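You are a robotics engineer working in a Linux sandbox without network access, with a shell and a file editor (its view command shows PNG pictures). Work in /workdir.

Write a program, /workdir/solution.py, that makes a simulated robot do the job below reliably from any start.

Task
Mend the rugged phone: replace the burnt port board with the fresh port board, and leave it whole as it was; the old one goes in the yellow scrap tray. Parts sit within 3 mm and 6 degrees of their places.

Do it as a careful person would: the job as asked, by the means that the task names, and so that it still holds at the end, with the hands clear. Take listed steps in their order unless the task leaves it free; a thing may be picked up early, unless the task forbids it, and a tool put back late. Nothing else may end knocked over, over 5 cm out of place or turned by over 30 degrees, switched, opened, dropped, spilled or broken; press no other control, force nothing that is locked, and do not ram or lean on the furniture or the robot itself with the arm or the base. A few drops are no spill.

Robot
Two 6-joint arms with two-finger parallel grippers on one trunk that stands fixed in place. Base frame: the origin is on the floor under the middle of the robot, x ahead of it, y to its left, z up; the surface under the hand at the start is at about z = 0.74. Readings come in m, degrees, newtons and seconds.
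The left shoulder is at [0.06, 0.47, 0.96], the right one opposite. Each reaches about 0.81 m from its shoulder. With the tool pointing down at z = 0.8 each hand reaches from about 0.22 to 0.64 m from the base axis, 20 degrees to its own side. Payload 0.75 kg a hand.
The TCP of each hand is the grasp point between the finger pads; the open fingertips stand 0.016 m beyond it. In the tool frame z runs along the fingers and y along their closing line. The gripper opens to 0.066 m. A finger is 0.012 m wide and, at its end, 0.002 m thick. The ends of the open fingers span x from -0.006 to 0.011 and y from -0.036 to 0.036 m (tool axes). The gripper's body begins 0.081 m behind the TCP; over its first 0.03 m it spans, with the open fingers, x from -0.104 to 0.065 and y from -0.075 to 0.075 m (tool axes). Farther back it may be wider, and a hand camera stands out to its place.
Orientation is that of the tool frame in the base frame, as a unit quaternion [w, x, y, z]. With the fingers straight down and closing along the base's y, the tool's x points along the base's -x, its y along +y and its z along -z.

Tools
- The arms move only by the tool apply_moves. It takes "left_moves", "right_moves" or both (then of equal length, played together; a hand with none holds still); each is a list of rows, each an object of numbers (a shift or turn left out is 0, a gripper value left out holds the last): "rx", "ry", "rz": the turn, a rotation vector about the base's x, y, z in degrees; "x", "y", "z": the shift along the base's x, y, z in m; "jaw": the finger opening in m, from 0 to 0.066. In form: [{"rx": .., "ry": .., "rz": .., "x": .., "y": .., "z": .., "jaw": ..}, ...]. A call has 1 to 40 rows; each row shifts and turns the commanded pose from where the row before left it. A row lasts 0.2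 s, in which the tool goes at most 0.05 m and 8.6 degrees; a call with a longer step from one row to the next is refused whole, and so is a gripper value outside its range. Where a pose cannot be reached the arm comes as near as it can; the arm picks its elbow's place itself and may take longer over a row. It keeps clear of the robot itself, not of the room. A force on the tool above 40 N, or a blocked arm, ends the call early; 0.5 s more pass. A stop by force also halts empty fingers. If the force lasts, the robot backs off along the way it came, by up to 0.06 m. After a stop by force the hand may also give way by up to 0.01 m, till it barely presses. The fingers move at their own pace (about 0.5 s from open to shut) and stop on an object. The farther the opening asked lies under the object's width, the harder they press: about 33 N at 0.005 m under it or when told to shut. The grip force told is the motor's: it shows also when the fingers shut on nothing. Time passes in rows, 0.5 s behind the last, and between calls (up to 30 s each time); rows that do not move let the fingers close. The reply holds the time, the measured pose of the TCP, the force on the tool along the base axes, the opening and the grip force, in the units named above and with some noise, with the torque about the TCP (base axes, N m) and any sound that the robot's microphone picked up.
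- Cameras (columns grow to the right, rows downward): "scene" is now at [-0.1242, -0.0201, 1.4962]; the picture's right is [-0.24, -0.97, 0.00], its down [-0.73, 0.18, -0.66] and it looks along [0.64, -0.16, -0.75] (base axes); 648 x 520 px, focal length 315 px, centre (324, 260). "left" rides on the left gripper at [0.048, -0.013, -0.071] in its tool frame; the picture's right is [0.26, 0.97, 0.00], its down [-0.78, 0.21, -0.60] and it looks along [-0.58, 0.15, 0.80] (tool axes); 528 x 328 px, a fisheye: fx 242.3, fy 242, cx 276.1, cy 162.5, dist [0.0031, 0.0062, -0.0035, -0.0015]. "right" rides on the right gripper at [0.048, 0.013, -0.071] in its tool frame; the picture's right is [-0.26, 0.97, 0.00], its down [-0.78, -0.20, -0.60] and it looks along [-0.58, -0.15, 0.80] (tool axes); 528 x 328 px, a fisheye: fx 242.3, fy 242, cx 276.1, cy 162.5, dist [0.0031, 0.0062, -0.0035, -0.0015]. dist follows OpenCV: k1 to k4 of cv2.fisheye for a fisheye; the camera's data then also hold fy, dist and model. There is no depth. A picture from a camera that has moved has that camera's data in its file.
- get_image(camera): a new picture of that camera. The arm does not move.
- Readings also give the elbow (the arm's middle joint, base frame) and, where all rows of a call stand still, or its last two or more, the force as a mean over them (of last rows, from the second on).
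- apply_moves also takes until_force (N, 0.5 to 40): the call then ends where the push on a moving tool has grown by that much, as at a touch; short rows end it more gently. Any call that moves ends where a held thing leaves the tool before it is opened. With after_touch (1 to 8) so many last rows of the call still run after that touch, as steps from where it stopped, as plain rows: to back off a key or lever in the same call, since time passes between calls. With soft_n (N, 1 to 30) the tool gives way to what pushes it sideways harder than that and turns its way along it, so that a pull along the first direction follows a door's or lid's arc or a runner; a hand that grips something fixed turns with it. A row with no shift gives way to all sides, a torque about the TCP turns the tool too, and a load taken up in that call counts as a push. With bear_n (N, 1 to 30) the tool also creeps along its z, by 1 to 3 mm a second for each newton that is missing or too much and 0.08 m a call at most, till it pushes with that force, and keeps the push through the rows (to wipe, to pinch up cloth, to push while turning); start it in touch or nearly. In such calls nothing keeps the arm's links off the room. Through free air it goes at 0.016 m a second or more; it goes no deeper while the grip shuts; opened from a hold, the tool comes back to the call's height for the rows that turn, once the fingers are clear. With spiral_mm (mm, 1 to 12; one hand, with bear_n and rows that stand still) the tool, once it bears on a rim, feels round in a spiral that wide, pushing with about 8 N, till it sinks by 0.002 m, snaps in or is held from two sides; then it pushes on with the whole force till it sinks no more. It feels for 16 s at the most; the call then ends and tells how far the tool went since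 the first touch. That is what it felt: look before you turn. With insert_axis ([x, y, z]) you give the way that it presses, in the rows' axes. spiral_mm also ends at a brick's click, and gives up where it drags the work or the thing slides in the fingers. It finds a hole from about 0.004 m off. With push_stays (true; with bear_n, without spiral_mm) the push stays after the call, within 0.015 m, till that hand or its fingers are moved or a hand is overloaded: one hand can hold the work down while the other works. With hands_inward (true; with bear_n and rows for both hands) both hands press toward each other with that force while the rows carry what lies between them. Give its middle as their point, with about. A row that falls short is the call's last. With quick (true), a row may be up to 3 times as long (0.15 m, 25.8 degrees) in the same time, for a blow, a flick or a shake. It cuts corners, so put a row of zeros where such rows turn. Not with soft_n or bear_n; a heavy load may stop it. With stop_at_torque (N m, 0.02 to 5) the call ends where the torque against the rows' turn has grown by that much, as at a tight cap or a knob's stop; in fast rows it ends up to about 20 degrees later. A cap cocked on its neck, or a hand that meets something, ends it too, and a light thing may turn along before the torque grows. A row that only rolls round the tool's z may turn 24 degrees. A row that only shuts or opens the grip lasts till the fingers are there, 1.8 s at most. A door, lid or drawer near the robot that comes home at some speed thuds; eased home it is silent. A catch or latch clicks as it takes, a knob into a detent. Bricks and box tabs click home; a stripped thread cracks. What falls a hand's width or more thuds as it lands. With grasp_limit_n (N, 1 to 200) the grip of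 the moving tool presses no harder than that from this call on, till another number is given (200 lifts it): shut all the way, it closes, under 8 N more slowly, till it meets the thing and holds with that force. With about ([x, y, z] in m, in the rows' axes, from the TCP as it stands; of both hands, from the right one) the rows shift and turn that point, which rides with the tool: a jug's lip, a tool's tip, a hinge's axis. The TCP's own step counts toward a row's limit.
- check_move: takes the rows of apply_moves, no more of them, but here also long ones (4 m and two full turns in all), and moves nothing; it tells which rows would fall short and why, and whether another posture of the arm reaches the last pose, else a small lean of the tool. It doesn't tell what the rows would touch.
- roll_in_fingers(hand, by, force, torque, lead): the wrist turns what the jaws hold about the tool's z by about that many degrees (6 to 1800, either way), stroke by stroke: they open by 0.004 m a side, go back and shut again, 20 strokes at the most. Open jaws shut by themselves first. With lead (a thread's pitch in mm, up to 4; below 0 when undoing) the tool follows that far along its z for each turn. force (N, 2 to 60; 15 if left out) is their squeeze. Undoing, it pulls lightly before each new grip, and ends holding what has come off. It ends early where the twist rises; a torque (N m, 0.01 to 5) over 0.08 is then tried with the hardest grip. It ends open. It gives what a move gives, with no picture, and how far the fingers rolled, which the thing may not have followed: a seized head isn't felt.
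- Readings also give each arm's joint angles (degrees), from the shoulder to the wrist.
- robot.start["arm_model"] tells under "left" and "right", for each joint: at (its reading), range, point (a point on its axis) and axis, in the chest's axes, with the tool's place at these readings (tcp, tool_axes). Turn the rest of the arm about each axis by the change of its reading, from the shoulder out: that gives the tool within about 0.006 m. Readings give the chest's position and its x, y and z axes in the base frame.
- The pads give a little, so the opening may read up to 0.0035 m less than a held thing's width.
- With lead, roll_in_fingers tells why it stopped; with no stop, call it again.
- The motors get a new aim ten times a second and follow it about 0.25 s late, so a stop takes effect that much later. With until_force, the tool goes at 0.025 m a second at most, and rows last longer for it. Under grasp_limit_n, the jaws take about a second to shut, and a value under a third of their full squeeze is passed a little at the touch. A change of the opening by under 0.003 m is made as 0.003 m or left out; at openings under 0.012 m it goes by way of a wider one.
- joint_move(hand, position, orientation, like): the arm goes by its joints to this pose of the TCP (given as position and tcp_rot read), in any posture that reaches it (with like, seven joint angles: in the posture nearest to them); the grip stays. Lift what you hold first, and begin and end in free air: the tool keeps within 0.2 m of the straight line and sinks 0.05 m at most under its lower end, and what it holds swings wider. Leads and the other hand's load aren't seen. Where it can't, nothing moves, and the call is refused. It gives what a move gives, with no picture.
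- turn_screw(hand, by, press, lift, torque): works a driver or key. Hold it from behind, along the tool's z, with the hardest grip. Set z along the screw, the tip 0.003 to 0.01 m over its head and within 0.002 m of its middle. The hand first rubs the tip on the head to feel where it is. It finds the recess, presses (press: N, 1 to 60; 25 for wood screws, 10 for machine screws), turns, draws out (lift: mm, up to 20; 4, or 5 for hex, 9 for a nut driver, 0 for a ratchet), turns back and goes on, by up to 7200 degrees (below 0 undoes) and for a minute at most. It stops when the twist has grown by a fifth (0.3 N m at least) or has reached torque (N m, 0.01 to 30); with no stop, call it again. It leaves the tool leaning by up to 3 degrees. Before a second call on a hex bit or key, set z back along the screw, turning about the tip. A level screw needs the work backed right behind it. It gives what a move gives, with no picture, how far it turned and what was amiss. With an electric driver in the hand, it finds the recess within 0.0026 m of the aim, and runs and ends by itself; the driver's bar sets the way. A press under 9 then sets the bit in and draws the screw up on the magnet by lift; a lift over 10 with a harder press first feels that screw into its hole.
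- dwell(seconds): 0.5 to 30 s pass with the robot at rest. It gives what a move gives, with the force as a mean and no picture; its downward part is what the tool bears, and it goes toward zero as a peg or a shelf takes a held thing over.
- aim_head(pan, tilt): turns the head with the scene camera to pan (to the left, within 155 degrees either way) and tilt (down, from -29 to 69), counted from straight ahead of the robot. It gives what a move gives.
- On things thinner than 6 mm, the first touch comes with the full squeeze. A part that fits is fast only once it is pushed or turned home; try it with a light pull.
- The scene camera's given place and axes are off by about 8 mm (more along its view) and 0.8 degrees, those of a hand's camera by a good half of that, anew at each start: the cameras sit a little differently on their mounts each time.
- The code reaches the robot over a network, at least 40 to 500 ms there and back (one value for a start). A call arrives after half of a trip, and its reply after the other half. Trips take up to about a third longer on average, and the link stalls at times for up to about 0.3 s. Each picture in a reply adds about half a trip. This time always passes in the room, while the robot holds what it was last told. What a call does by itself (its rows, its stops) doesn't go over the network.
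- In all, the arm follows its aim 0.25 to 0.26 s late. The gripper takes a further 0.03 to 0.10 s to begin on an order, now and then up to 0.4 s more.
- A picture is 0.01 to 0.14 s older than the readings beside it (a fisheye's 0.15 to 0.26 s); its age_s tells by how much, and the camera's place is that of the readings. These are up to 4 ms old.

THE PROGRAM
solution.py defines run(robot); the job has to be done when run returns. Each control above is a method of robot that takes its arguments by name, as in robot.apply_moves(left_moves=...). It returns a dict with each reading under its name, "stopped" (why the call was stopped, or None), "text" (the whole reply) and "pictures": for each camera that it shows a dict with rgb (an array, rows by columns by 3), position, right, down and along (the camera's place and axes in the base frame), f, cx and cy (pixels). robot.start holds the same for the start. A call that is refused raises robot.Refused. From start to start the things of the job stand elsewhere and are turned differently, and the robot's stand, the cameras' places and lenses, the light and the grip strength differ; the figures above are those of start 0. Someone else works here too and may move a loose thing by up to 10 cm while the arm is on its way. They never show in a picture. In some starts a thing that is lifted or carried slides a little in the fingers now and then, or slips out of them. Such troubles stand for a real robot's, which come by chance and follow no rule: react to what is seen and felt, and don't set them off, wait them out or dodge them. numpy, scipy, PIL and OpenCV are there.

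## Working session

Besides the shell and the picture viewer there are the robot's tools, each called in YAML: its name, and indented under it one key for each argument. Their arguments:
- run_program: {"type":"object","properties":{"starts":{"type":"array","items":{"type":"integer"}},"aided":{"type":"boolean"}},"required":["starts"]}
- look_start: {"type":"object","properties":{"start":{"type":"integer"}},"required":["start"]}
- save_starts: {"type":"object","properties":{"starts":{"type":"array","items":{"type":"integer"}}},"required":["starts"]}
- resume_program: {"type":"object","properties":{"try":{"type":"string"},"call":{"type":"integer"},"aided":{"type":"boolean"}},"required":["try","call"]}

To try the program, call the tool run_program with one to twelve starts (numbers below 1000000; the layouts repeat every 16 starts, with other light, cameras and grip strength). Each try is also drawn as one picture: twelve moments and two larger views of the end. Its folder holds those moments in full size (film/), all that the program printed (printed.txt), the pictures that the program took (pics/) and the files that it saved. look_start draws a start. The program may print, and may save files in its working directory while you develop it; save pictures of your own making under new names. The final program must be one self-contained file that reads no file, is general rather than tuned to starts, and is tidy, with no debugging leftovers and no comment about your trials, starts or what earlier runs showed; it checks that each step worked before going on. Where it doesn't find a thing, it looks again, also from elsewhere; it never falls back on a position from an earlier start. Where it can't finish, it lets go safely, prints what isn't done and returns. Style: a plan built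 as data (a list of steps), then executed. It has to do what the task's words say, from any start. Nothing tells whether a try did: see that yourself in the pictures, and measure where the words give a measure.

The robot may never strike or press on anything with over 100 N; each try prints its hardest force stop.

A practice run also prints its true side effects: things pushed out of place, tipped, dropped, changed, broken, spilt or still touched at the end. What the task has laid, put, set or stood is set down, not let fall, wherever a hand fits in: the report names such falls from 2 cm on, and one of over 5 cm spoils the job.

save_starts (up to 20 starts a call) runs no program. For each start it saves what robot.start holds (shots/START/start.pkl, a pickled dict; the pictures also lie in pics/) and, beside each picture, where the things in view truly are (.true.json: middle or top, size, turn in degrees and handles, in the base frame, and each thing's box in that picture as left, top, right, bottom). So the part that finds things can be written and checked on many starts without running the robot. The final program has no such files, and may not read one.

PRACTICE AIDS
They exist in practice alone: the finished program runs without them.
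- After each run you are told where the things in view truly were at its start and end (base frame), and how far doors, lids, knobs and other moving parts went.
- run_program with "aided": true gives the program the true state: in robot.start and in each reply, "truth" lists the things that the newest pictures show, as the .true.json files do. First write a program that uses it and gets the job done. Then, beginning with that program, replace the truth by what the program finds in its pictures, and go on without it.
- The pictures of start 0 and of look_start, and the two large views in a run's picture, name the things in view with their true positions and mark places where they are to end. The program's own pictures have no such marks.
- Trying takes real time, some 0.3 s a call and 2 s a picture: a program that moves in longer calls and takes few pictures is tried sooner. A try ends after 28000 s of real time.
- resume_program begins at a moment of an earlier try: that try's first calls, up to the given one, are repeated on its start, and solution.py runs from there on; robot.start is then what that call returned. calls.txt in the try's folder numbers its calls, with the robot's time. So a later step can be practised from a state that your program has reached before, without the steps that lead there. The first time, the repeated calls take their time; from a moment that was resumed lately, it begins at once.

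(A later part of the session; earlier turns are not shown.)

View /workdir/pics/s1.png

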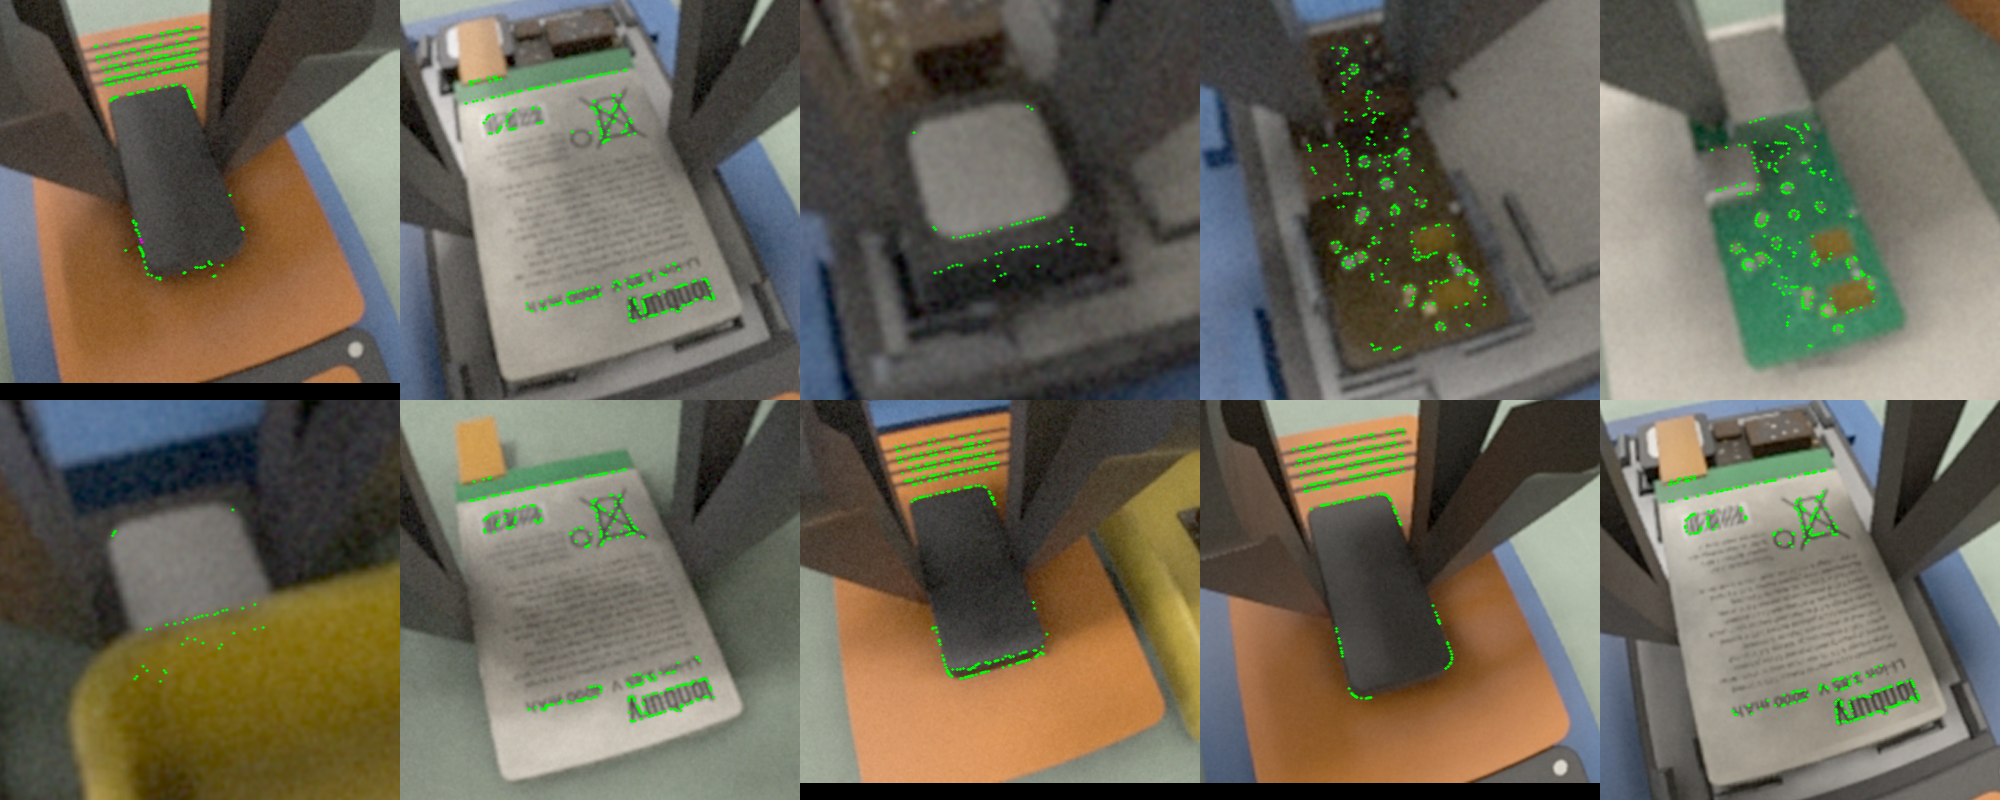

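```bash
cd /workdir && wc -l src/*.py dev/*.py && cat src/a_geom.py src/b_model.py
```

```text
   104 src/a_geom.py
    95 src/b_model.py
   382 src/c_vision.py
   193 src/d_arm.py
   139 src/e_bench.py
   135 src/f_hand.py
   320 src/g_job.py
   106 dev/dv.py
    22 dev/e1.py
    18 dev/e10.py
    13 dev/e11.py
    21 dev/e12.py
    18 dev/e13.py
    13 dev/e14.py
    14 dev/e15.py
    15 dev/e16.py
    16 dev/e17.py
    12 dev/e18.py
    24 dev/e19.py
    17 dev/e2.py
     8 dev/e20.py
     7 dev/e21.py
    14 dev/e22.py
    19 dev/e3.py
    12 dev/e4.py
    17 dev/e5.py
    20 dev/e6.py
    16 dev/e7.py
    18 dev/e8.py
    11 dev/e9.py
    29 dev/fake.py
    86 dev/hooks.py
    91 dev/hx.py
    21 dev/plot.py
    16 dev/sheet.py
    18 dev/vis0.py
   114 dev/xlib.py
    23 dev/xv.py
  2217 total
"""Replace the burnt port board of the rugged phone with the fresh one.

The right hand does the work. Its camera fits simple models of the things to each picture; the screwed-down
holder fixes the work frame, and so tells where the fingertips truly are. The plan is at the end of this file.
"""
from collections import namedtuple

import cv2
import numpy as np
from scipy.spatial.transform import Rotation

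MM = 0.001
DEG = np.pi / 180


class Trouble(Exception):
    """Something that keeps a step from being done."""


# ---------------------------------------------------------------- poses

def pose(position=(0, 0, 0), rotation=None):
    """A rigid pose as a 4 x 4 matrix."""
    out = np.eye(4)
    out[:3, 3] = position
    if rotation is not None:
        out[:3, :3] = rotation
    return out


def turn(axis, degrees):
    return Rotation.from_euler(axis, degrees, degrees=True).as_matrix()


def flat_pose(x, y, z, yaw=0.0):
    return pose((x, y, z), turn("z", yaw))


def hand_pose(position, yaw=0.0, pitch=0.0):
    """The hand pointing down, with its camera facing along the yaw and its tips leaning ahead by the pitch."""
    return pose(position, turn("z", yaw) @ turn("y", -pitch) @ np.diag([-1.0, 1.0, -1.0]))


def inverse(t):
    return pose(-t[:3, :3].T @ t[:3, 3], t[:3, :3].T)


def apply(t, points):
    return np.asarray(points) @ t[:3, :3].T + t[:3, 3]


def nudge(step):
    """The pose of a shift and a rotation vector, six numbers in all."""
    return pose(step[:3], Rotation.from_rotvec(step[3:]).as_matrix())


def as_step(t):
    return np.r_[t[:3, 3], Rotation.from_matrix(t[:3, :3]).as_rotvec()]


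def gap(target, actual):
    """Shift and rotation vector, along the outer axes, from one pose to another."""
    rotation = Rotation.from_matrix(target[:3, :3] @ actual[:3, :3].T)
    return np.r_[target[:3, 3] - actual[:3, 3], rotation.as_rotvec()]


def shifted(t, step):
    """A pose shifted along the outer axes and, with six numbers, turned about them."""
    rotation = t[:3, :3] if len(step) == 3 else nudge(step)[:3, :3] @ t[:3, :3]
    return pose(t[:3, 3] + step[:3], rotation)


def raised(t, height):
    return shifted(t, np.array([0, 0, height]))


def yaw_of(t):
    return np.degrees(np.arctan2(t[1, 0], t[0, 0]))


def tilt_of(t):
    return np.degrees(np.arccos(np.clip(t[2, 2], -1, 1)))


def wrap(degrees):
    return (degrees + 180) % 360 - 180


def spread(shift_mm, turn_deg):
    """Six sizes for a pose's shift and turn; each argument is one number or three."""
    return np.r_[np.broadcast_to(shift_mm, 3) * MM, np.broadcast_to(turn_deg, 3) * DEG]


def lattice(x=None, y=None, z=None, rx=None, ry=None, rz=None):
    """All steps with some shifts (mm) and turns (degrees), each given as its reach and stride."""
    values = [np.arange(-int(axis[0] / axis[1]), int(axis[0] / axis[1]) + 1) * axis[1] if axis else [0]
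              for axis in (x, y, z, rx, ry, rz)]
    return np.stack(np.meshgrid(*values), -1).reshape(-1, 6) * spread(1, 1)


def grid(half_x, half_y, cell):
    """Places on a level grid about the origin, by rows of y and columns of x."""
    return np.stack(np.meshgrid(*[np.arange(-int(half / cell), int(half / cell) + 1) * cell
                                  for half in (half_x, half_y)], [0.0]), -1)[:, :, 0]


# ---------------------------------------------------------------- what the things look like
# A shape is a list of upright blocks: x, y, width, length, corner radius, bottom, top (mm) and colour. A block's top
# shows as an edge; with "foot" its bottom does too, with "plain" neither does, and a "hollow" block is edges alone.
# A "soft" block marks a shape that is rounded off, so that only its outline shows, and less sharply.

BENCH_Z = 0.74
COLOURS = {"bench": (120, 150, 130), "blue": (60, 80, 130), "black": (45, 47, 48), "orange": (200, 105, 45),
           "steel": (175, 180, 180), "green": (90, 160, 115), "gold": (225, 205, 120), "rest": (165, 165, 160),
           "yellow": (170, 145, 20), "floor": (125, 130, 135), "label": (175, 180, 170), "band": (45, 135, 80),
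           "flex": (200, 125, 50), "brown": (45, 36, 25), "foil": (100, 103, 98), "rib": (62, 64, 66),
           "tin": (220, 222, 222)}


def disc(x, y, size, bottom, top, colour):
    return (x, y, size, size, size / 2, bottom, top, colour)


def capped(x, y, width, length, radius, bottom, top, side, colour):
    return [(x, y, width, length, radius, bottom, top - 0.05, side, "plain"),
            (x, y, width, length, radius, top - 0.05, top, colour)]


def rib(x, y, width, length, height):
    return (x, y, width, length, 0, 7, 7 + height, "rib", "foot")


def brackets(y, width, length, across, along, height):
    """Four corner brackets, 1.4 mm thick, round a pocket."""
    w, l = width / 2 + 1.4, length / 2 + 1.4
    return [block for i in (-1, 1) for j in (-1, 1) for block in (
        rib(i * (w - across / 2), y + j * (l - 0.7), across, 1.4, height),
        rib(i * (w - 0.7), y + j * (l - along / 2), 1.4, along, height))]


def walls(width, length, thickness, bottom, top):
    across, along, rest = width - thickness, length - thickness, (thickness / 2, bottom, top, "yellow", "plain")
    return [block for side in (-0.5, 0.5) for block in (
        (0, side * along, across, thickness, *rest), (side * across, 0, thickness, along, *rest))]


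def board(base, metal):
    return ([(0, 0, 56.3, 20.2, 1, 0, 1.15, base)] + capped(14.7, -1.8, 18.7, 11.6, 0.3, 1.15, 7.75, base, metal)
            + capped(0.15, 6.4, 7.6, 7, 0.5, 1.15, 4.1, base, metal))


SHAPES = {
    "holder": [(0, 0, 116, 200, 6, 0, 10, "blue", "foot")]
    + [disc(x, y, 6.2, 10, 10.5, "steel") for x in (-51.1, 51.1) for y in (-93.6, 93.6)],
    "phone": [(0, 0, 75.8, 159.8, 7, 0, 7, "black", "foot"), (0, 19, 70.3, 114.4, 1, 7, 7.05, "floor"),
              (0, -61.15, 75.5, 37.6, 7, 7, 18.5, "black"), (6, -61.2, 46.25, 22.15, 5.5, 18.5, 19.6, "orange")]
    + [disc(x, -61.2, 11.75, 19.6, 20.4, "steel") for x in (4, 19.05)]
    + [disc(x, -61.2, 7.65, 20.4, 20.45, "black") for x in (4, 19.05)]
    + [disc(x, y, 3.55, 18.5, 18.8, "steel") for x in (-31.1, 31.1) for y in (-48.3, -73.4)]
    + brackets(62.05, 57.2, 21.2, 10.4, 8.9, 2.85) + brackets(5.95, 49.05, 77.05, 15.5, 13.85, 2.6)
    + [rib(-12.1, y, 13.5, 1.75, 4.3) for y in (50.55, 73.55)]
    + [rib(x, y, 2.4, 12.4, 4.7) for x in (-33.25, 33.25) for y in (-31.6, 70.1)],
    "cover": [(0, 0, 76.2, 121.8, 5.5, 0, 12.9, "orange", "foot"),
              (0, -7.8, 23.6, 51.6, 3.3, 12.9, 21.6, "black", "foot")],
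    "battery": capped(0, -11.9, 48.15, 76.3, 2.1, 0, 9.6, "foil", "label")
    + [(0, 22.15, 48.15, 8.2, 0.2, 9.6, 9.65, "band"), (-16, 37.2, 12.35, 26.6, 0.3, 9.85, 10.45, "flex")],
    "speaker": [(0, 0, 21.85, 19.85, 2.4, 0, 7.8, "black", "foot"), (0, 0, 16.25, 14.15, 3.4, 7.8, 8.1, "steel")],
    "burnt board": board("brown", "brown"),
    "fresh board": board("green", "tin") + [(x, -4.5, 4.2, 5.3, 0.2, 1.15, 1.65, "gold") for x in (-22.05, -14.05)],
    "board rest": [(0, 0, 90, 60, 5.2, 0, 3.85, "rest"), (0, 0, 44, 10, 0.5, 3.85, 12, "rest", "plain")],
    "tray": [(0, 0, 108, 88, 8, 0, 25, "yellow", "hollow", "soft"), (0, 0, 106, 85, 8, 0, 4, "yellow", "foot")]
    + walls(106, 85, 4, 0, 23) + walls(108, 88, 5, 23, 25),
}

# A part's seat in the phone, the height of the ribs round it and how far off it may lie there; the hand's pose on
# it, its width between the fingers and their opening before and after (mm, degrees).
Part = namedtuple("Part", "seat ribs leeway grasp width opening")


def part(seat, ribs, leeway, tips, yaw, pitch, width, opening):
    return Part(pose(np.array(seat) * MM), ribs * MM, spread((leeway[0], leeway[1], 1.5), (4, 4, leeway[2])),
                hand_pose(np.array(tips) * MM, yaw, pitch), width * MM, opening * MM)


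PARTS = {
    "cover": part((0, 19, 7), 4.7, (1.6, 1.6, 1.5), (0, -7.8, 14.8), 90, 0, 22.8, 40),
    "battery": part((0, 17.9, 7), 2.6, (1.1, 1.1, 1.5), (0, -12, 2.4), 90, 0, 47.1, 60),
    "speaker": part((-16, 62, 8.3), 3.0, (2.2, 1.2, 4.5), (0, 0, 4.4), 0, 12, 18.8, 28),
    "burnt board": part((0, 62, 7), 2.85, (1.1, 1.1, 2.0), (13.4, -1.75, 3.6), 0, 16, 10.8, 19),
    "fresh board": part((0, 62, 7), 2.85, (1.1, 1.1, 2.0), (13.4, -1.75, 3.6), 0, 16, 10.8, 19),
}

# The hand's frame lies between the fingertips. A finger is given by its edges and by cuts across it (mm).
TIPS = pose((4.3 * MM, 0, 15 * MM))
MOUNT = nudge(np.array([42.7, 11.0, -83.0, -25.68, -33.36, 100.83]) * spread(1, 1))
FINGER_EDGES = [((-5.8, 0.06, -2.16), (-29.55, 6.63, -66), 30), ((3.5, -0.05, 0), (-3.5, -0.13, -0.05), 8),
                ((11.71, 17.73, -36), (5.04, 2.23, -1.44), 24)]
FINGER_CUTS = [(0, -5, 5, 0, 1.6), (-55, -25.5, 15.4, 5.5, 26.3), (-62, -28, 23, 6.2, 26), (-66, -30, 24.7, 6.6, 26),
               (-71, -31.5, 24, 7, 26), (-76, -32, 20, 7.5, 26), (-92, -32, 20, 8, 26)]
```

```bash
cd /workdir && cat src/c_vision.py
```

```text
# ---------------------------------------------------------------- pictures

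DARK_LEVEL = 15.0
LENS_CIRCLE = 262


class View:
    """One picture with its lens and the camera's pose."""

    def __init__(self, picture):
        self.rgb = np.ascontiguousarray(picture["rgb"])
        self.focal = np.array([picture["f"], picture.get("fy", picture["f"])])
        self.centre = np.array([picture["cx"], picture["cy"]])
        self.dist = picture.get("dist") if picture.get("model") == "fisheye" else None
        axes = np.array([picture["right"], picture["down"], picture["along"]]).T
        self.pose = pose(picture["position"], Rotation.from_matrix(axes).as_matrix())
        self.colour = self.rgb.astype(np.float32) + DARK_LEVEL
        self.clear = np.ones(self.rgb.shape[:2], np.uint8)
        if self.dist is not None:
            v, u = np.indices(self.clear.shape)
            self.clear[np.hypot(u - self.centre[0], v - self.centre[1]) > LENS_CIRCLE] = 0

    def _bend(self, angle):
        k, a2 = self.dist, angle * angle
        return 1 + a2 * (k[0] + a2 * (k[1] + a2 * (k[2] + a2 * k[3])))

    def pixels(self, points):
        """Pixels of points given in the camera's frame."""
        xy, z = points[..., :2], points[..., 2:]
        if self.dist is None:
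            return self.centre + self.focal * xy / np.maximum(z, 1e-6)
        radius = np.linalg.norm(xy, axis=-1, keepdims=True) + 1e-12
        angle = np.arctan2(radius, z)
        return self.centre + self.focal * xy / radius * angle * self._bend(angle)

    def project(self, points):
        return self.pixels(apply(inverse(self.pose), points))

    def rays(self, pixels):
        """Unit directions of pixels, in the camera's frame."""
        xy = (np.asarray(pixels, float) - self.centre) / self.focal
        radius = np.linalg.norm(xy, axis=-1, keepdims=True) + 1e-12
        angle = np.arctan(radius) if self.dist is None else radius
        for _ in range(0 if self.dist is None else 4):
            angle = radius / self._bend(angle)
        return np.concatenate([np.sin(angle) * xy / radius, np.cos(angle)], -1)

    def cover(self, solids):
        """A mask of what some convex solids cover, each given by its corners."""
        covered = np.zeros_like(self.clear)
        for corners in solids:
            cv2.fillConvexPoly(covered, cv2.convexHull(self.project(corners).round().astype(np.int32)), 1)
        return cv2.dilate(covered, np.ones((3, 3), np.uint8))

    def hide(self, solids):
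        self.clear = self.clear * (1 - self.cover(solids))

    def sees(self, pixels):
        return sample(self.clear, pixels, cv2.INTER_NEAREST) > 0


def sample(image, pixels, mode=cv2.INTER_LINEAR):
    """The image's values at an array of pixel places; zero outside of it."""
    flat = np.asarray(pixels, np.float32).reshape(-1, 2)
    padded = np.zeros(((len(flat) // 1024 + 1) * 1024, 2), np.float32)
    padded[:len(flat)] = flat
    values = cv2.remap(image, padded.reshape(-1, 1024, 2), None, mode)
    values = values.reshape(len(padded), *image.shape[2:])[:len(flat)]
    return values.reshape(np.shape(pixels)[:-1] + image.shape[2:])


# ---------------------------------------------------------------- shapes and their edges

SIDE_SHADE = 0.5
FAINT_STEP = 0.16
SEARCH_CELLS = 110
COLOUR_WEIGHT = np.eye(3) - 0.5 / 3
FIXED = spread(0, 0)
FLAT = spread((1, 1, 0), (0, 0, 1))
ASKEW = spread(4, 7)

Match = namedtuple("Match", "share count")
Marks = namedtuple("Marks", "points normals steps tangents", defaults=[None])


def outline(width, length, radius):
    """Points 2 mm apart round a rectangle with rounded corners, and the tangents there."""
    def middles(run):
        count = max(round(run / (2 * MM)), 0)
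        return (np.arange(count) + 0.5) / max(count, 1)

    points, tangents, half = [], [], np.array([width, length]) / 2
    for out in np.array([[1, 0], [0, 1], [-1, 0], [0, -1]]):
        along = np.array([-out[1], out[0]])
        run = 2 * (abs(along) @ half - radius)
        for share in middles(run):
            points.append(out * half + along * run * (share - 0.5))
            tangents.append(along)
        for a in middles(radius * np.pi / 2) * np.pi / 2:
            points.append((out + along) * (half - radius) + radius * (out * np.cos(a) + along * np.sin(a)))
            tangents.append(along * np.cos(a) - out * np.sin(a))
    return np.array(points), np.array(tangents)


class Shape:
    """A solid built of upright blocks, with points along its edges."""

    def __init__(self, blocks):
        solid = [block for block in blocks if "hollow" not in block]
        self.blocks = np.array([block[:7] for block in solid], float) * MM
        self.colours = np.array([COLOURS[block[7]] for block in solid], float)
        points, tangents, self.solids = [], [], []
        for block in blocks:
            x, y, width, length, radius, bottom, top = np.array(block[:7]) * MM
            ring, along = outline(width, length, radius)
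            rings = [np.c_[ring + (x, y), np.full(len(ring), z)] for z in (top, bottom)]
            self.solids.append(np.vstack(rings))
            for edge in rings[:0 if "plain" in block else 2 if "foot" in block else 1]:
                points.append(edge)
                tangents.append(np.c_[along, np.zeros(len(ring))])
        self.points, self.tangents = np.vstack(points), np.vstack(tangents)
        self.size = abs(np.vstack(self.solids)).max(0)
        self.blur, self.shade = (2, 1) if any("soft" in block for block in blocks) else (1, SIDE_SHADE)

    def cast(self, origin, rays):
        """Distance and colour of what each ray meets first."""
        x, y, width, length, radius, bottom, top = self.blocks.T
        half = np.c_[width, length, top - bottom] / 2
        start = origin - np.c_[x, y, (top + bottom) / 2]
        rays = np.where(abs(rays) < 1e-9, 1e-9, rays)
        middle, reach = -start / rays[:, None], half / abs(rays)[:, None]
        enter, leave = middle - reach, (middle + reach).min(-1)
        depth, level = enter.max(-1), enter.argmax(-1) == 2
        depth[(depth > leave) | (leave < 0)] = np.inf
        i, j = np.nonzero(np.isfinite(depth))
        hit = start[j, :2] + rays[i, :2] * depth[i, j, None]
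        inner = half[j, :2] - radius[j, None]
        corner = (abs(hit) > inner).all(1) & (np.linalg.norm(abs(hit) - inner, axis=1) > radius[j])
        i, j, off = i[corner], j[corner], (hit - np.sign(hit) * inner)[corner]
        a, b = (rays[i, :2] ** 2).sum(1), (off * rays[i, :2]).sum(1)
        root = b * b - a * ((off ** 2).sum(1) - radius[j] ** 2)
        farther = depth[i, j] - (b + np.sqrt(np.maximum(root, 0))) / a
        depth[i, j] = np.where((root > 0) & (b < 0) & (farther < leave[i, j]), farther, np.inf)
        level[i, j] = False
        rows, first = np.arange(len(rays)), depth.argmin(1)
        return depth[rows, first], self.colours[first] * np.where(level[rows, first], 1, self.shade)[:, None]


class Fingers:
    """The fingers at some opening, in the hand's frame, whose origin lies between their tips."""

    blur = 1

    def __init__(self, width):
        sides, half = [np.array([1, side, 1]) * MM for side in (-1, 1)], np.array([0, width / 2 / MM, 0])
        points, tangents = [], []
        for side in sides:
            for start, end, count in FINGER_EDGES:
                points.append((np.linspace(start, end, count) + half) * side)
                tangents.append(np.tile(np.subtract(start, end) * side * side[1], (count, 1)))
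        self.points, tangents = np.vstack(points), np.vstack(tangents)
        self.tangents = tangents / np.linalg.norm(tangents, axis=1, keepdims=True)
        cuts = np.array(FINGER_CUTS, float)
        cuts = np.vstack([np.linspace(cuts[0], cuts[1], 6)[:-1], cuts[1:]])
        rings = np.stack([cuts[:, [x, y, 0]] for x in (1, 2) for y in (3, 4)], 1) + half
        self.solids = [pair * side for side in sides for pair in np.concatenate([rings[1:], rings[:-1]], 1)]


class Body:
    """A shape at a pose in the work frame. While it is held, it is known by the marks on its face."""

    def __init__(self, shape, at, name=None):
        self.shape, self.pose, self.name, self.marks = shape, at, name, None

    def solids(self):
        return [apply(self.pose, corners) for corners in self.shape.solids]


def cast(bodies, origin, rays):
    """Distance and colour that the bodies, or the bench behind them, show along some rays."""
    depth, colour = np.full(len(rays), np.inf), np.tile(np.array(COLOURS["bench"], float), (len(rays), 1))
    for body in bodies:
        d, c = body.shape.cast(apply(inverse(body.pose), origin), rays @ body.pose[:3, :3])
        colour[d < depth] = c[d < depth]
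        depth = np.minimum(depth, d)
    return depth, colour


def from_above(bodies, places):
    """Height and colour of the bodies, or of the bench, at some places."""
    origin = places.mean(0) + (0, 0, 50)
    rays = (places - origin) / np.linalg.norm(places - origin, axis=1, keepdims=True)
    depth, colour = cast(bodies, origin, rays)
    return np.maximum(origin[2] + depth * rays[:, 2], BENCH_Z), colour


def shape_marks(view, body, bodies, anywhere=False):
    """The points on a body's edges that a view should show, with the step in colour across each."""
    local = inverse(view.pose) @ body.pose
    index = np.nonzero(view.sees(view.pixels(apply(local, body.shape.points))) | anywhere)[0]
    points, tangents = body.shape.points[index], body.shape.tangents[index]
    seen = apply(local, points)
    pixels = view.pixels(seen)
    along = view.pixels(apply(local, points + tangents * 0.1 * MM)) - pixels
    normals = along[:, ::-1] * (1, -1) / (np.linalg.norm(along, axis=1, keepdims=True) + 1e-12)
    rays = view.rays(np.vstack([pixels, pixels + normals, pixels - normals]))
    depth, colour = cast(bodies, view.pose[:3, 3], rays @ view.pose[:3, :3].T)
    if isinstance(body.shape, Fingers):
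        colour[2 * len(index):] = COLOURS["black"]
    tones = np.log(colour + DARK_LEVEL).reshape(3, -1, 3)
    steps = (tones[1] - tones[2]) @ COLOUR_WEIGHT
    keep = depth[:len(index)] > np.linalg.norm(seen, axis=1) - 0.3 * MM
    keep &= np.linalg.norm(steps, axis=1) > FAINT_STEP
    return Marks(points[keep], normals[keep], steps[keep], tangents[keep])


def face_marks(view, body):
    """The sharpest edges that a picture shows within a body's outline, as points on that body."""
    def on_body(pixels):
        local = inverse(body.pose) @ view.pose
        rays = view.rays(pixels) @ local[:3, :3].T
        return local[:3, 3] + rays * body.shape.cast(local[:3, 3], rays)[0][:, None]

    inside = view.clear * view.cover(body.solids())
    inside[inside > 0] = np.isfinite(on_body(np.argwhere(inside)[:, ::-1])[:, 2])
    tone = np.log(cv2.GaussianBlur(view.colour, (0, 0), 1.0))
    dx, dy = ((cv2.Sobel(tone.mean(2), -1, *order) * 1000).astype(np.int16) for order in ((1, 0), (0, 1)))
    v, u = np.nonzero(cv2.Canny(dx, dy, 250, 400, L2gradient=True) * cv2.erode(inside, np.ones((9, 9), np.uint8)))
    pixels, normals = np.c_[u, v], np.c_[dx[v, u], dy[v, u]] / np.hypot(dx[v, u], dy[v, u])[:, None]
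    steps = (sample(tone, pixels + 1.5 * normals) - sample(tone, pixels - 1.5 * normals)) @ COLOUR_WEIGHT
    best = np.argsort(-np.linalg.norm(steps, axis=1))[:600:2]
    edges = Edges(view, body, Marks(on_body(pixels[best]), normals[best], steps[best]))
    edges.find(2)
    keep = (edges.weights > 0) & (abs(edges.errors()) < 1)
    return Marks(on_body(edges.targets[keep]), edges.normals[keep], steps[best][keep])


def edges_of(view, body, bodies):
    return Edges(view, body, body.marks or shape_marks(view, body, bodies))


class Edges:
    """The marks of a body in a view."""

    def __init__(self, view, body, marks):
        self.view, self.body, self.points, self.normals = view, body, marks.points, marks.normals
        self.pixels = view.project(apply(body.pose, self.points))
        self.sizes = np.linalg.norm(marks.steps, axis=1)
        self.filters = (marks.steps / self.sizes[:, None]) @ COLOUR_WEIGHT

    def find(self, reach):
        """Seek each edge along its normal; notes its place and how strong it is there."""
        view, offsets = self.view, np.arange(-2 * reach - 4, 2 * reach + 5) / 2
        across = self.pixels[:, None] + offsets[:, None] * self.normals[:, None]
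        along = self.normals[:, None, ::-1] * (1, -1)
        colours = sum(sample(view.colour, across + s * along) for s in (-1, 0, 1)) / 3 + 1e-3
        steps = (colours[:, 4:] + colours[:, 3:-1] - colours[:, 1:-3] - colours[:, :-4]) * 0.75
        clear, offsets, colours = view.sees(across), offsets[2:-2], colours[:, 2:-2]
        steps[~(clear[:, 4:] & clear[:, :-4])] = 0
        rise = np.einsum("nkc,nc->nk", steps / np.maximum(colours, DARK_LEVEL), self.filters)
        peak = (rise[:, 1:-1] >= rise[:, 2:]) & (rise[:, 1:-1] > rise[:, :-2])
        merit = np.minimum(rise[:, 1:-1] / self.sizes[:, None], 0.8) * (1 - 0.4 * abs(offsets[1:-1]) / reach)
        rows, best = np.arange(len(rise)), np.where(peak, merit, -1).argmax(1) + 1
        strength = rise[rows, best] * peak[rows, best - 1]
        self.weights = (strength > np.maximum(0.2 * self.sizes, FAINT_STEP / 2)) * np.clip(strength / 0.5, 0, 1)
        plain = np.einsum("nkc,nc->nk", steps, self.filters / np.maximum(colours[rows, best], DARK_LEVEL))
        near = abs(np.arange(len(offsets)) - best[:, None]) <= 2
        best = np.where(near, plain, -np.inf)[:, 1:-1].argmax(1) + 1
        low, top, high = plain[rows, best - 1], plain[rows, best], plain[rows, best + 1]
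        fine = np.clip((high - low) / np.maximum(2 * (2 * top - low - high), 1e-6), -1, 1) / 2
        self.targets = self.pixels + (offsets[best] + fine)[:, None] * self.normals

    def errors(self):
        return ((self.view.project(apply(self.body.pose, self.points)) - self.targets) * self.normals).sum(1)

    def scores(self, steps, blur, by_camera=False):
        """How well the picture shows the edges after each of some steps of the body, or turns of the camera."""
        view, local, scores = self.view, inverse(self.view.pose) @ self.body.pose, []
        tone, across = np.log(cv2.GaussianBlur(view.colour, (0, 0), blur)), self.normals * blur * 1.3
        for chunk in np.array_split(steps, len(steps) // 1000 + 1):
            turns = Rotation.from_rotvec(chunk[:, 3:]).as_matrix()
            pixels = view.pixels(apply(local, self.points) @ turns if by_camera else
                                 apply(local, self.points @ turns.transpose(0, 2, 1) + chunk[:, None, :3]))
            rise = np.einsum("knc,nc->kn", sample(tone, pixels + across) - sample(tone, pixels - across), self.filters)
            clear = view.sees(pixels + 1.5 * across) & view.sees(pixels - 1.5 * across)
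            scores.append((np.clip(rise / self.sizes, -0.3, 0.6) * clear).sum(1))
        return np.concatenate(scores)


def slopes(view, local, points, normals):
    """How far points move along their normals in the picture as their frame is nudged."""
    seen = apply(local, points)
    pixels = view.pixels(seen)
    rates = np.stack([((view.pixels(seen + axis * 1e-6) - pixels) * normals).sum(1) / 1e-6
                      for axis in local[:3, :3].T], 1)
    return np.c_[rates, np.cross(points, rates)]


def fit(views, bodies, loose, reaches=(6, 4, 2, 2), priors=None):
    """Move the cameras and the bodies in loose, each within its doubt, till their edges meet the pictures'.

    Returns, for each of these bodies, the share of its edge points that agree and the number in sight.
    """
    things, fitted = list(loose), [thing for thing in loose if thing not in views]
    priors = [(priors or {}).get(thing, thing.pose) for thing in things]
    sigma = np.concatenate([np.maximum(loose[thing], 1e-7) for thing in things])
    for reach in reaches:
        edges = [edges_of(view, body, bodies) for view in views for body in fitted]
        for e in edges:
            e.find(max(reach, 2 * e.body.shape.blur))
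        for width in (reach, reach / 2, max(reach / 3, 0.8), max(reach / 4, 0.6)):
            matrix = np.diag(sigma ** -2)
            vector = np.concatenate([as_step(inverse(p) @ t.pose) for p, t in zip(priors, things)]) / sigma ** 2
            for e in edges:
                errors, local = e.errors(), inverse(e.view.pose) @ e.body.pose
                rows = np.zeros((len(errors), len(sigma)))
                for k, thing in enumerate(things):
                    if thing is e.body:
                        rows[:, 6 * k:6 * k + 6] = slopes(e.view, local, e.points, e.normals)
                    elif thing is e.view:
                        rows[:, 6 * k:6 * k + 6] = -slopes(e.view, np.eye(4), apply(local, e.points), e.normals)
                weights = e.weights / (e.body.shape.blur ** 2 + (errors / width) ** 2) ** 2
                matrix += rows.T @ (rows * weights[:, None])
                vector += rows.T @ (errors * weights)
            for thing, step in zip(things, -np.linalg.solve(matrix, vector).reshape(-1, 6)):
                thing.pose = thing.pose @ nudge(step)
    agree = {body: np.concatenate([(abs(e.errors()) < 1.2 * body.shape.blur) & (e.weights > 0)
                                   for e in edges if e.body is body]) for body in fitted}
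    return {body: Match(a.sum() / max(len(a), 1), len(a)) for body, a in agree.items()}


def best_step(steps, scores):
    """The step with the highest score; of steps that are nearly as good, the shortest."""
    lengths = ((steps / np.maximum(abs(steps).max(0), 1e-9)) ** 2).sum(1)
    return nudge(steps[(scores - 0.02 * lengths * (abs(scores).max() + 1)).argmax()])


def snap(view, bodies, marks, steps):
    """Turn the camera by that of some steps after which the edges of the bodies in marks show best."""
    scores = sum(edges_of(view, body, bodies).scores(steps, 2.0, by_camera=True) for body in marks)
    view.pose = view.pose @ best_step(steps, scores)


def scan(views, bodies, body, steps):
    """Move a body by that of some steps, in its own frame, after which its edges show best."""
    scores = sum(edges_of(view, body, bodies).scores(steps, 1.5) for view in views)
    body.pose = body.pose @ best_step(steps, scores)


def seek(view, shape, middle):
    """The poses round a place, best first and turned any way, at which a picture shows a shape's edges."""
    cell = np.clip(shape.size[:2].min() / 12, 1.4 * MM, 4 * MM)
    margin, span = int(np.linalg.norm(shape.size[:2]) / cell) + 3, 2 * SEARCH_CELLS + 1
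    area = grid(*[(SEARCH_CELLS + margin + 0.5) * cell] * 2, cell) + middle
    tone, plans, found = np.log(cv2.GaussianBlur(view.colour, (0, 0), 0.7)), {}, []
    for height in set(shape.points[:, 2]):
        pixels = view.project(area + (0, 0, height))
        plan = np.where(view.sees(pixels)[..., None], sample(tone, pixels), np.nan)
        plans[height] = cv2.GaussianBlur(plan, (3, 3), 0)
    for yaw in range(-180, 180, 6):
        body, scores = Body(shape, flat_pose(*middle, yaw)), np.zeros((span, span), np.float32)
        marks, rotation = shape_marks(view, body, [body], anywhere=True), body.pose[:2, :2].T
        edges = Edges(view, body, marks)
        places = edges.points[:, :2] @ rotation / cell + margin
        sides = marks.tangents[:, 1::-1] * (-1.3, 1.3) @ rotation
        for k in np.linspace(0, len(places) - 1, 70).astype(int):
            corners = np.rint([places[k] + sides[k], places[k] - sides[k]]).astype(int)
            one, other = (plans[edges.points[k, 2]][y:y + span, x:x + span] for x, y in corners)
            rise = cv2.transform(one - other, edges.filters[k:k + 1] / edges.sizes[k])
            scores += np.nan_to_num(np.clip(rise, -0.3, 0.5))
        for _ in range(3):
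            _, score, _, (column, row) = cv2.minMaxLoc(scores)
            cv2.circle(scores, (column, row), margin // 2, 0, -1)
            found.append((score, flat_pose(*area[row + margin, column + margin], yaw)))
    best = []
    for _, at in sorted(found, key=lambda entry: -entry[0]):
        steps = [gap(at, other) for other in best]
        if len(best) < 6 and all(np.linalg.norm(step[:2]) > 15 * MM or abs(step[5]) > 45 * DEG for step in steps):
            best.append(at)
    return best
```

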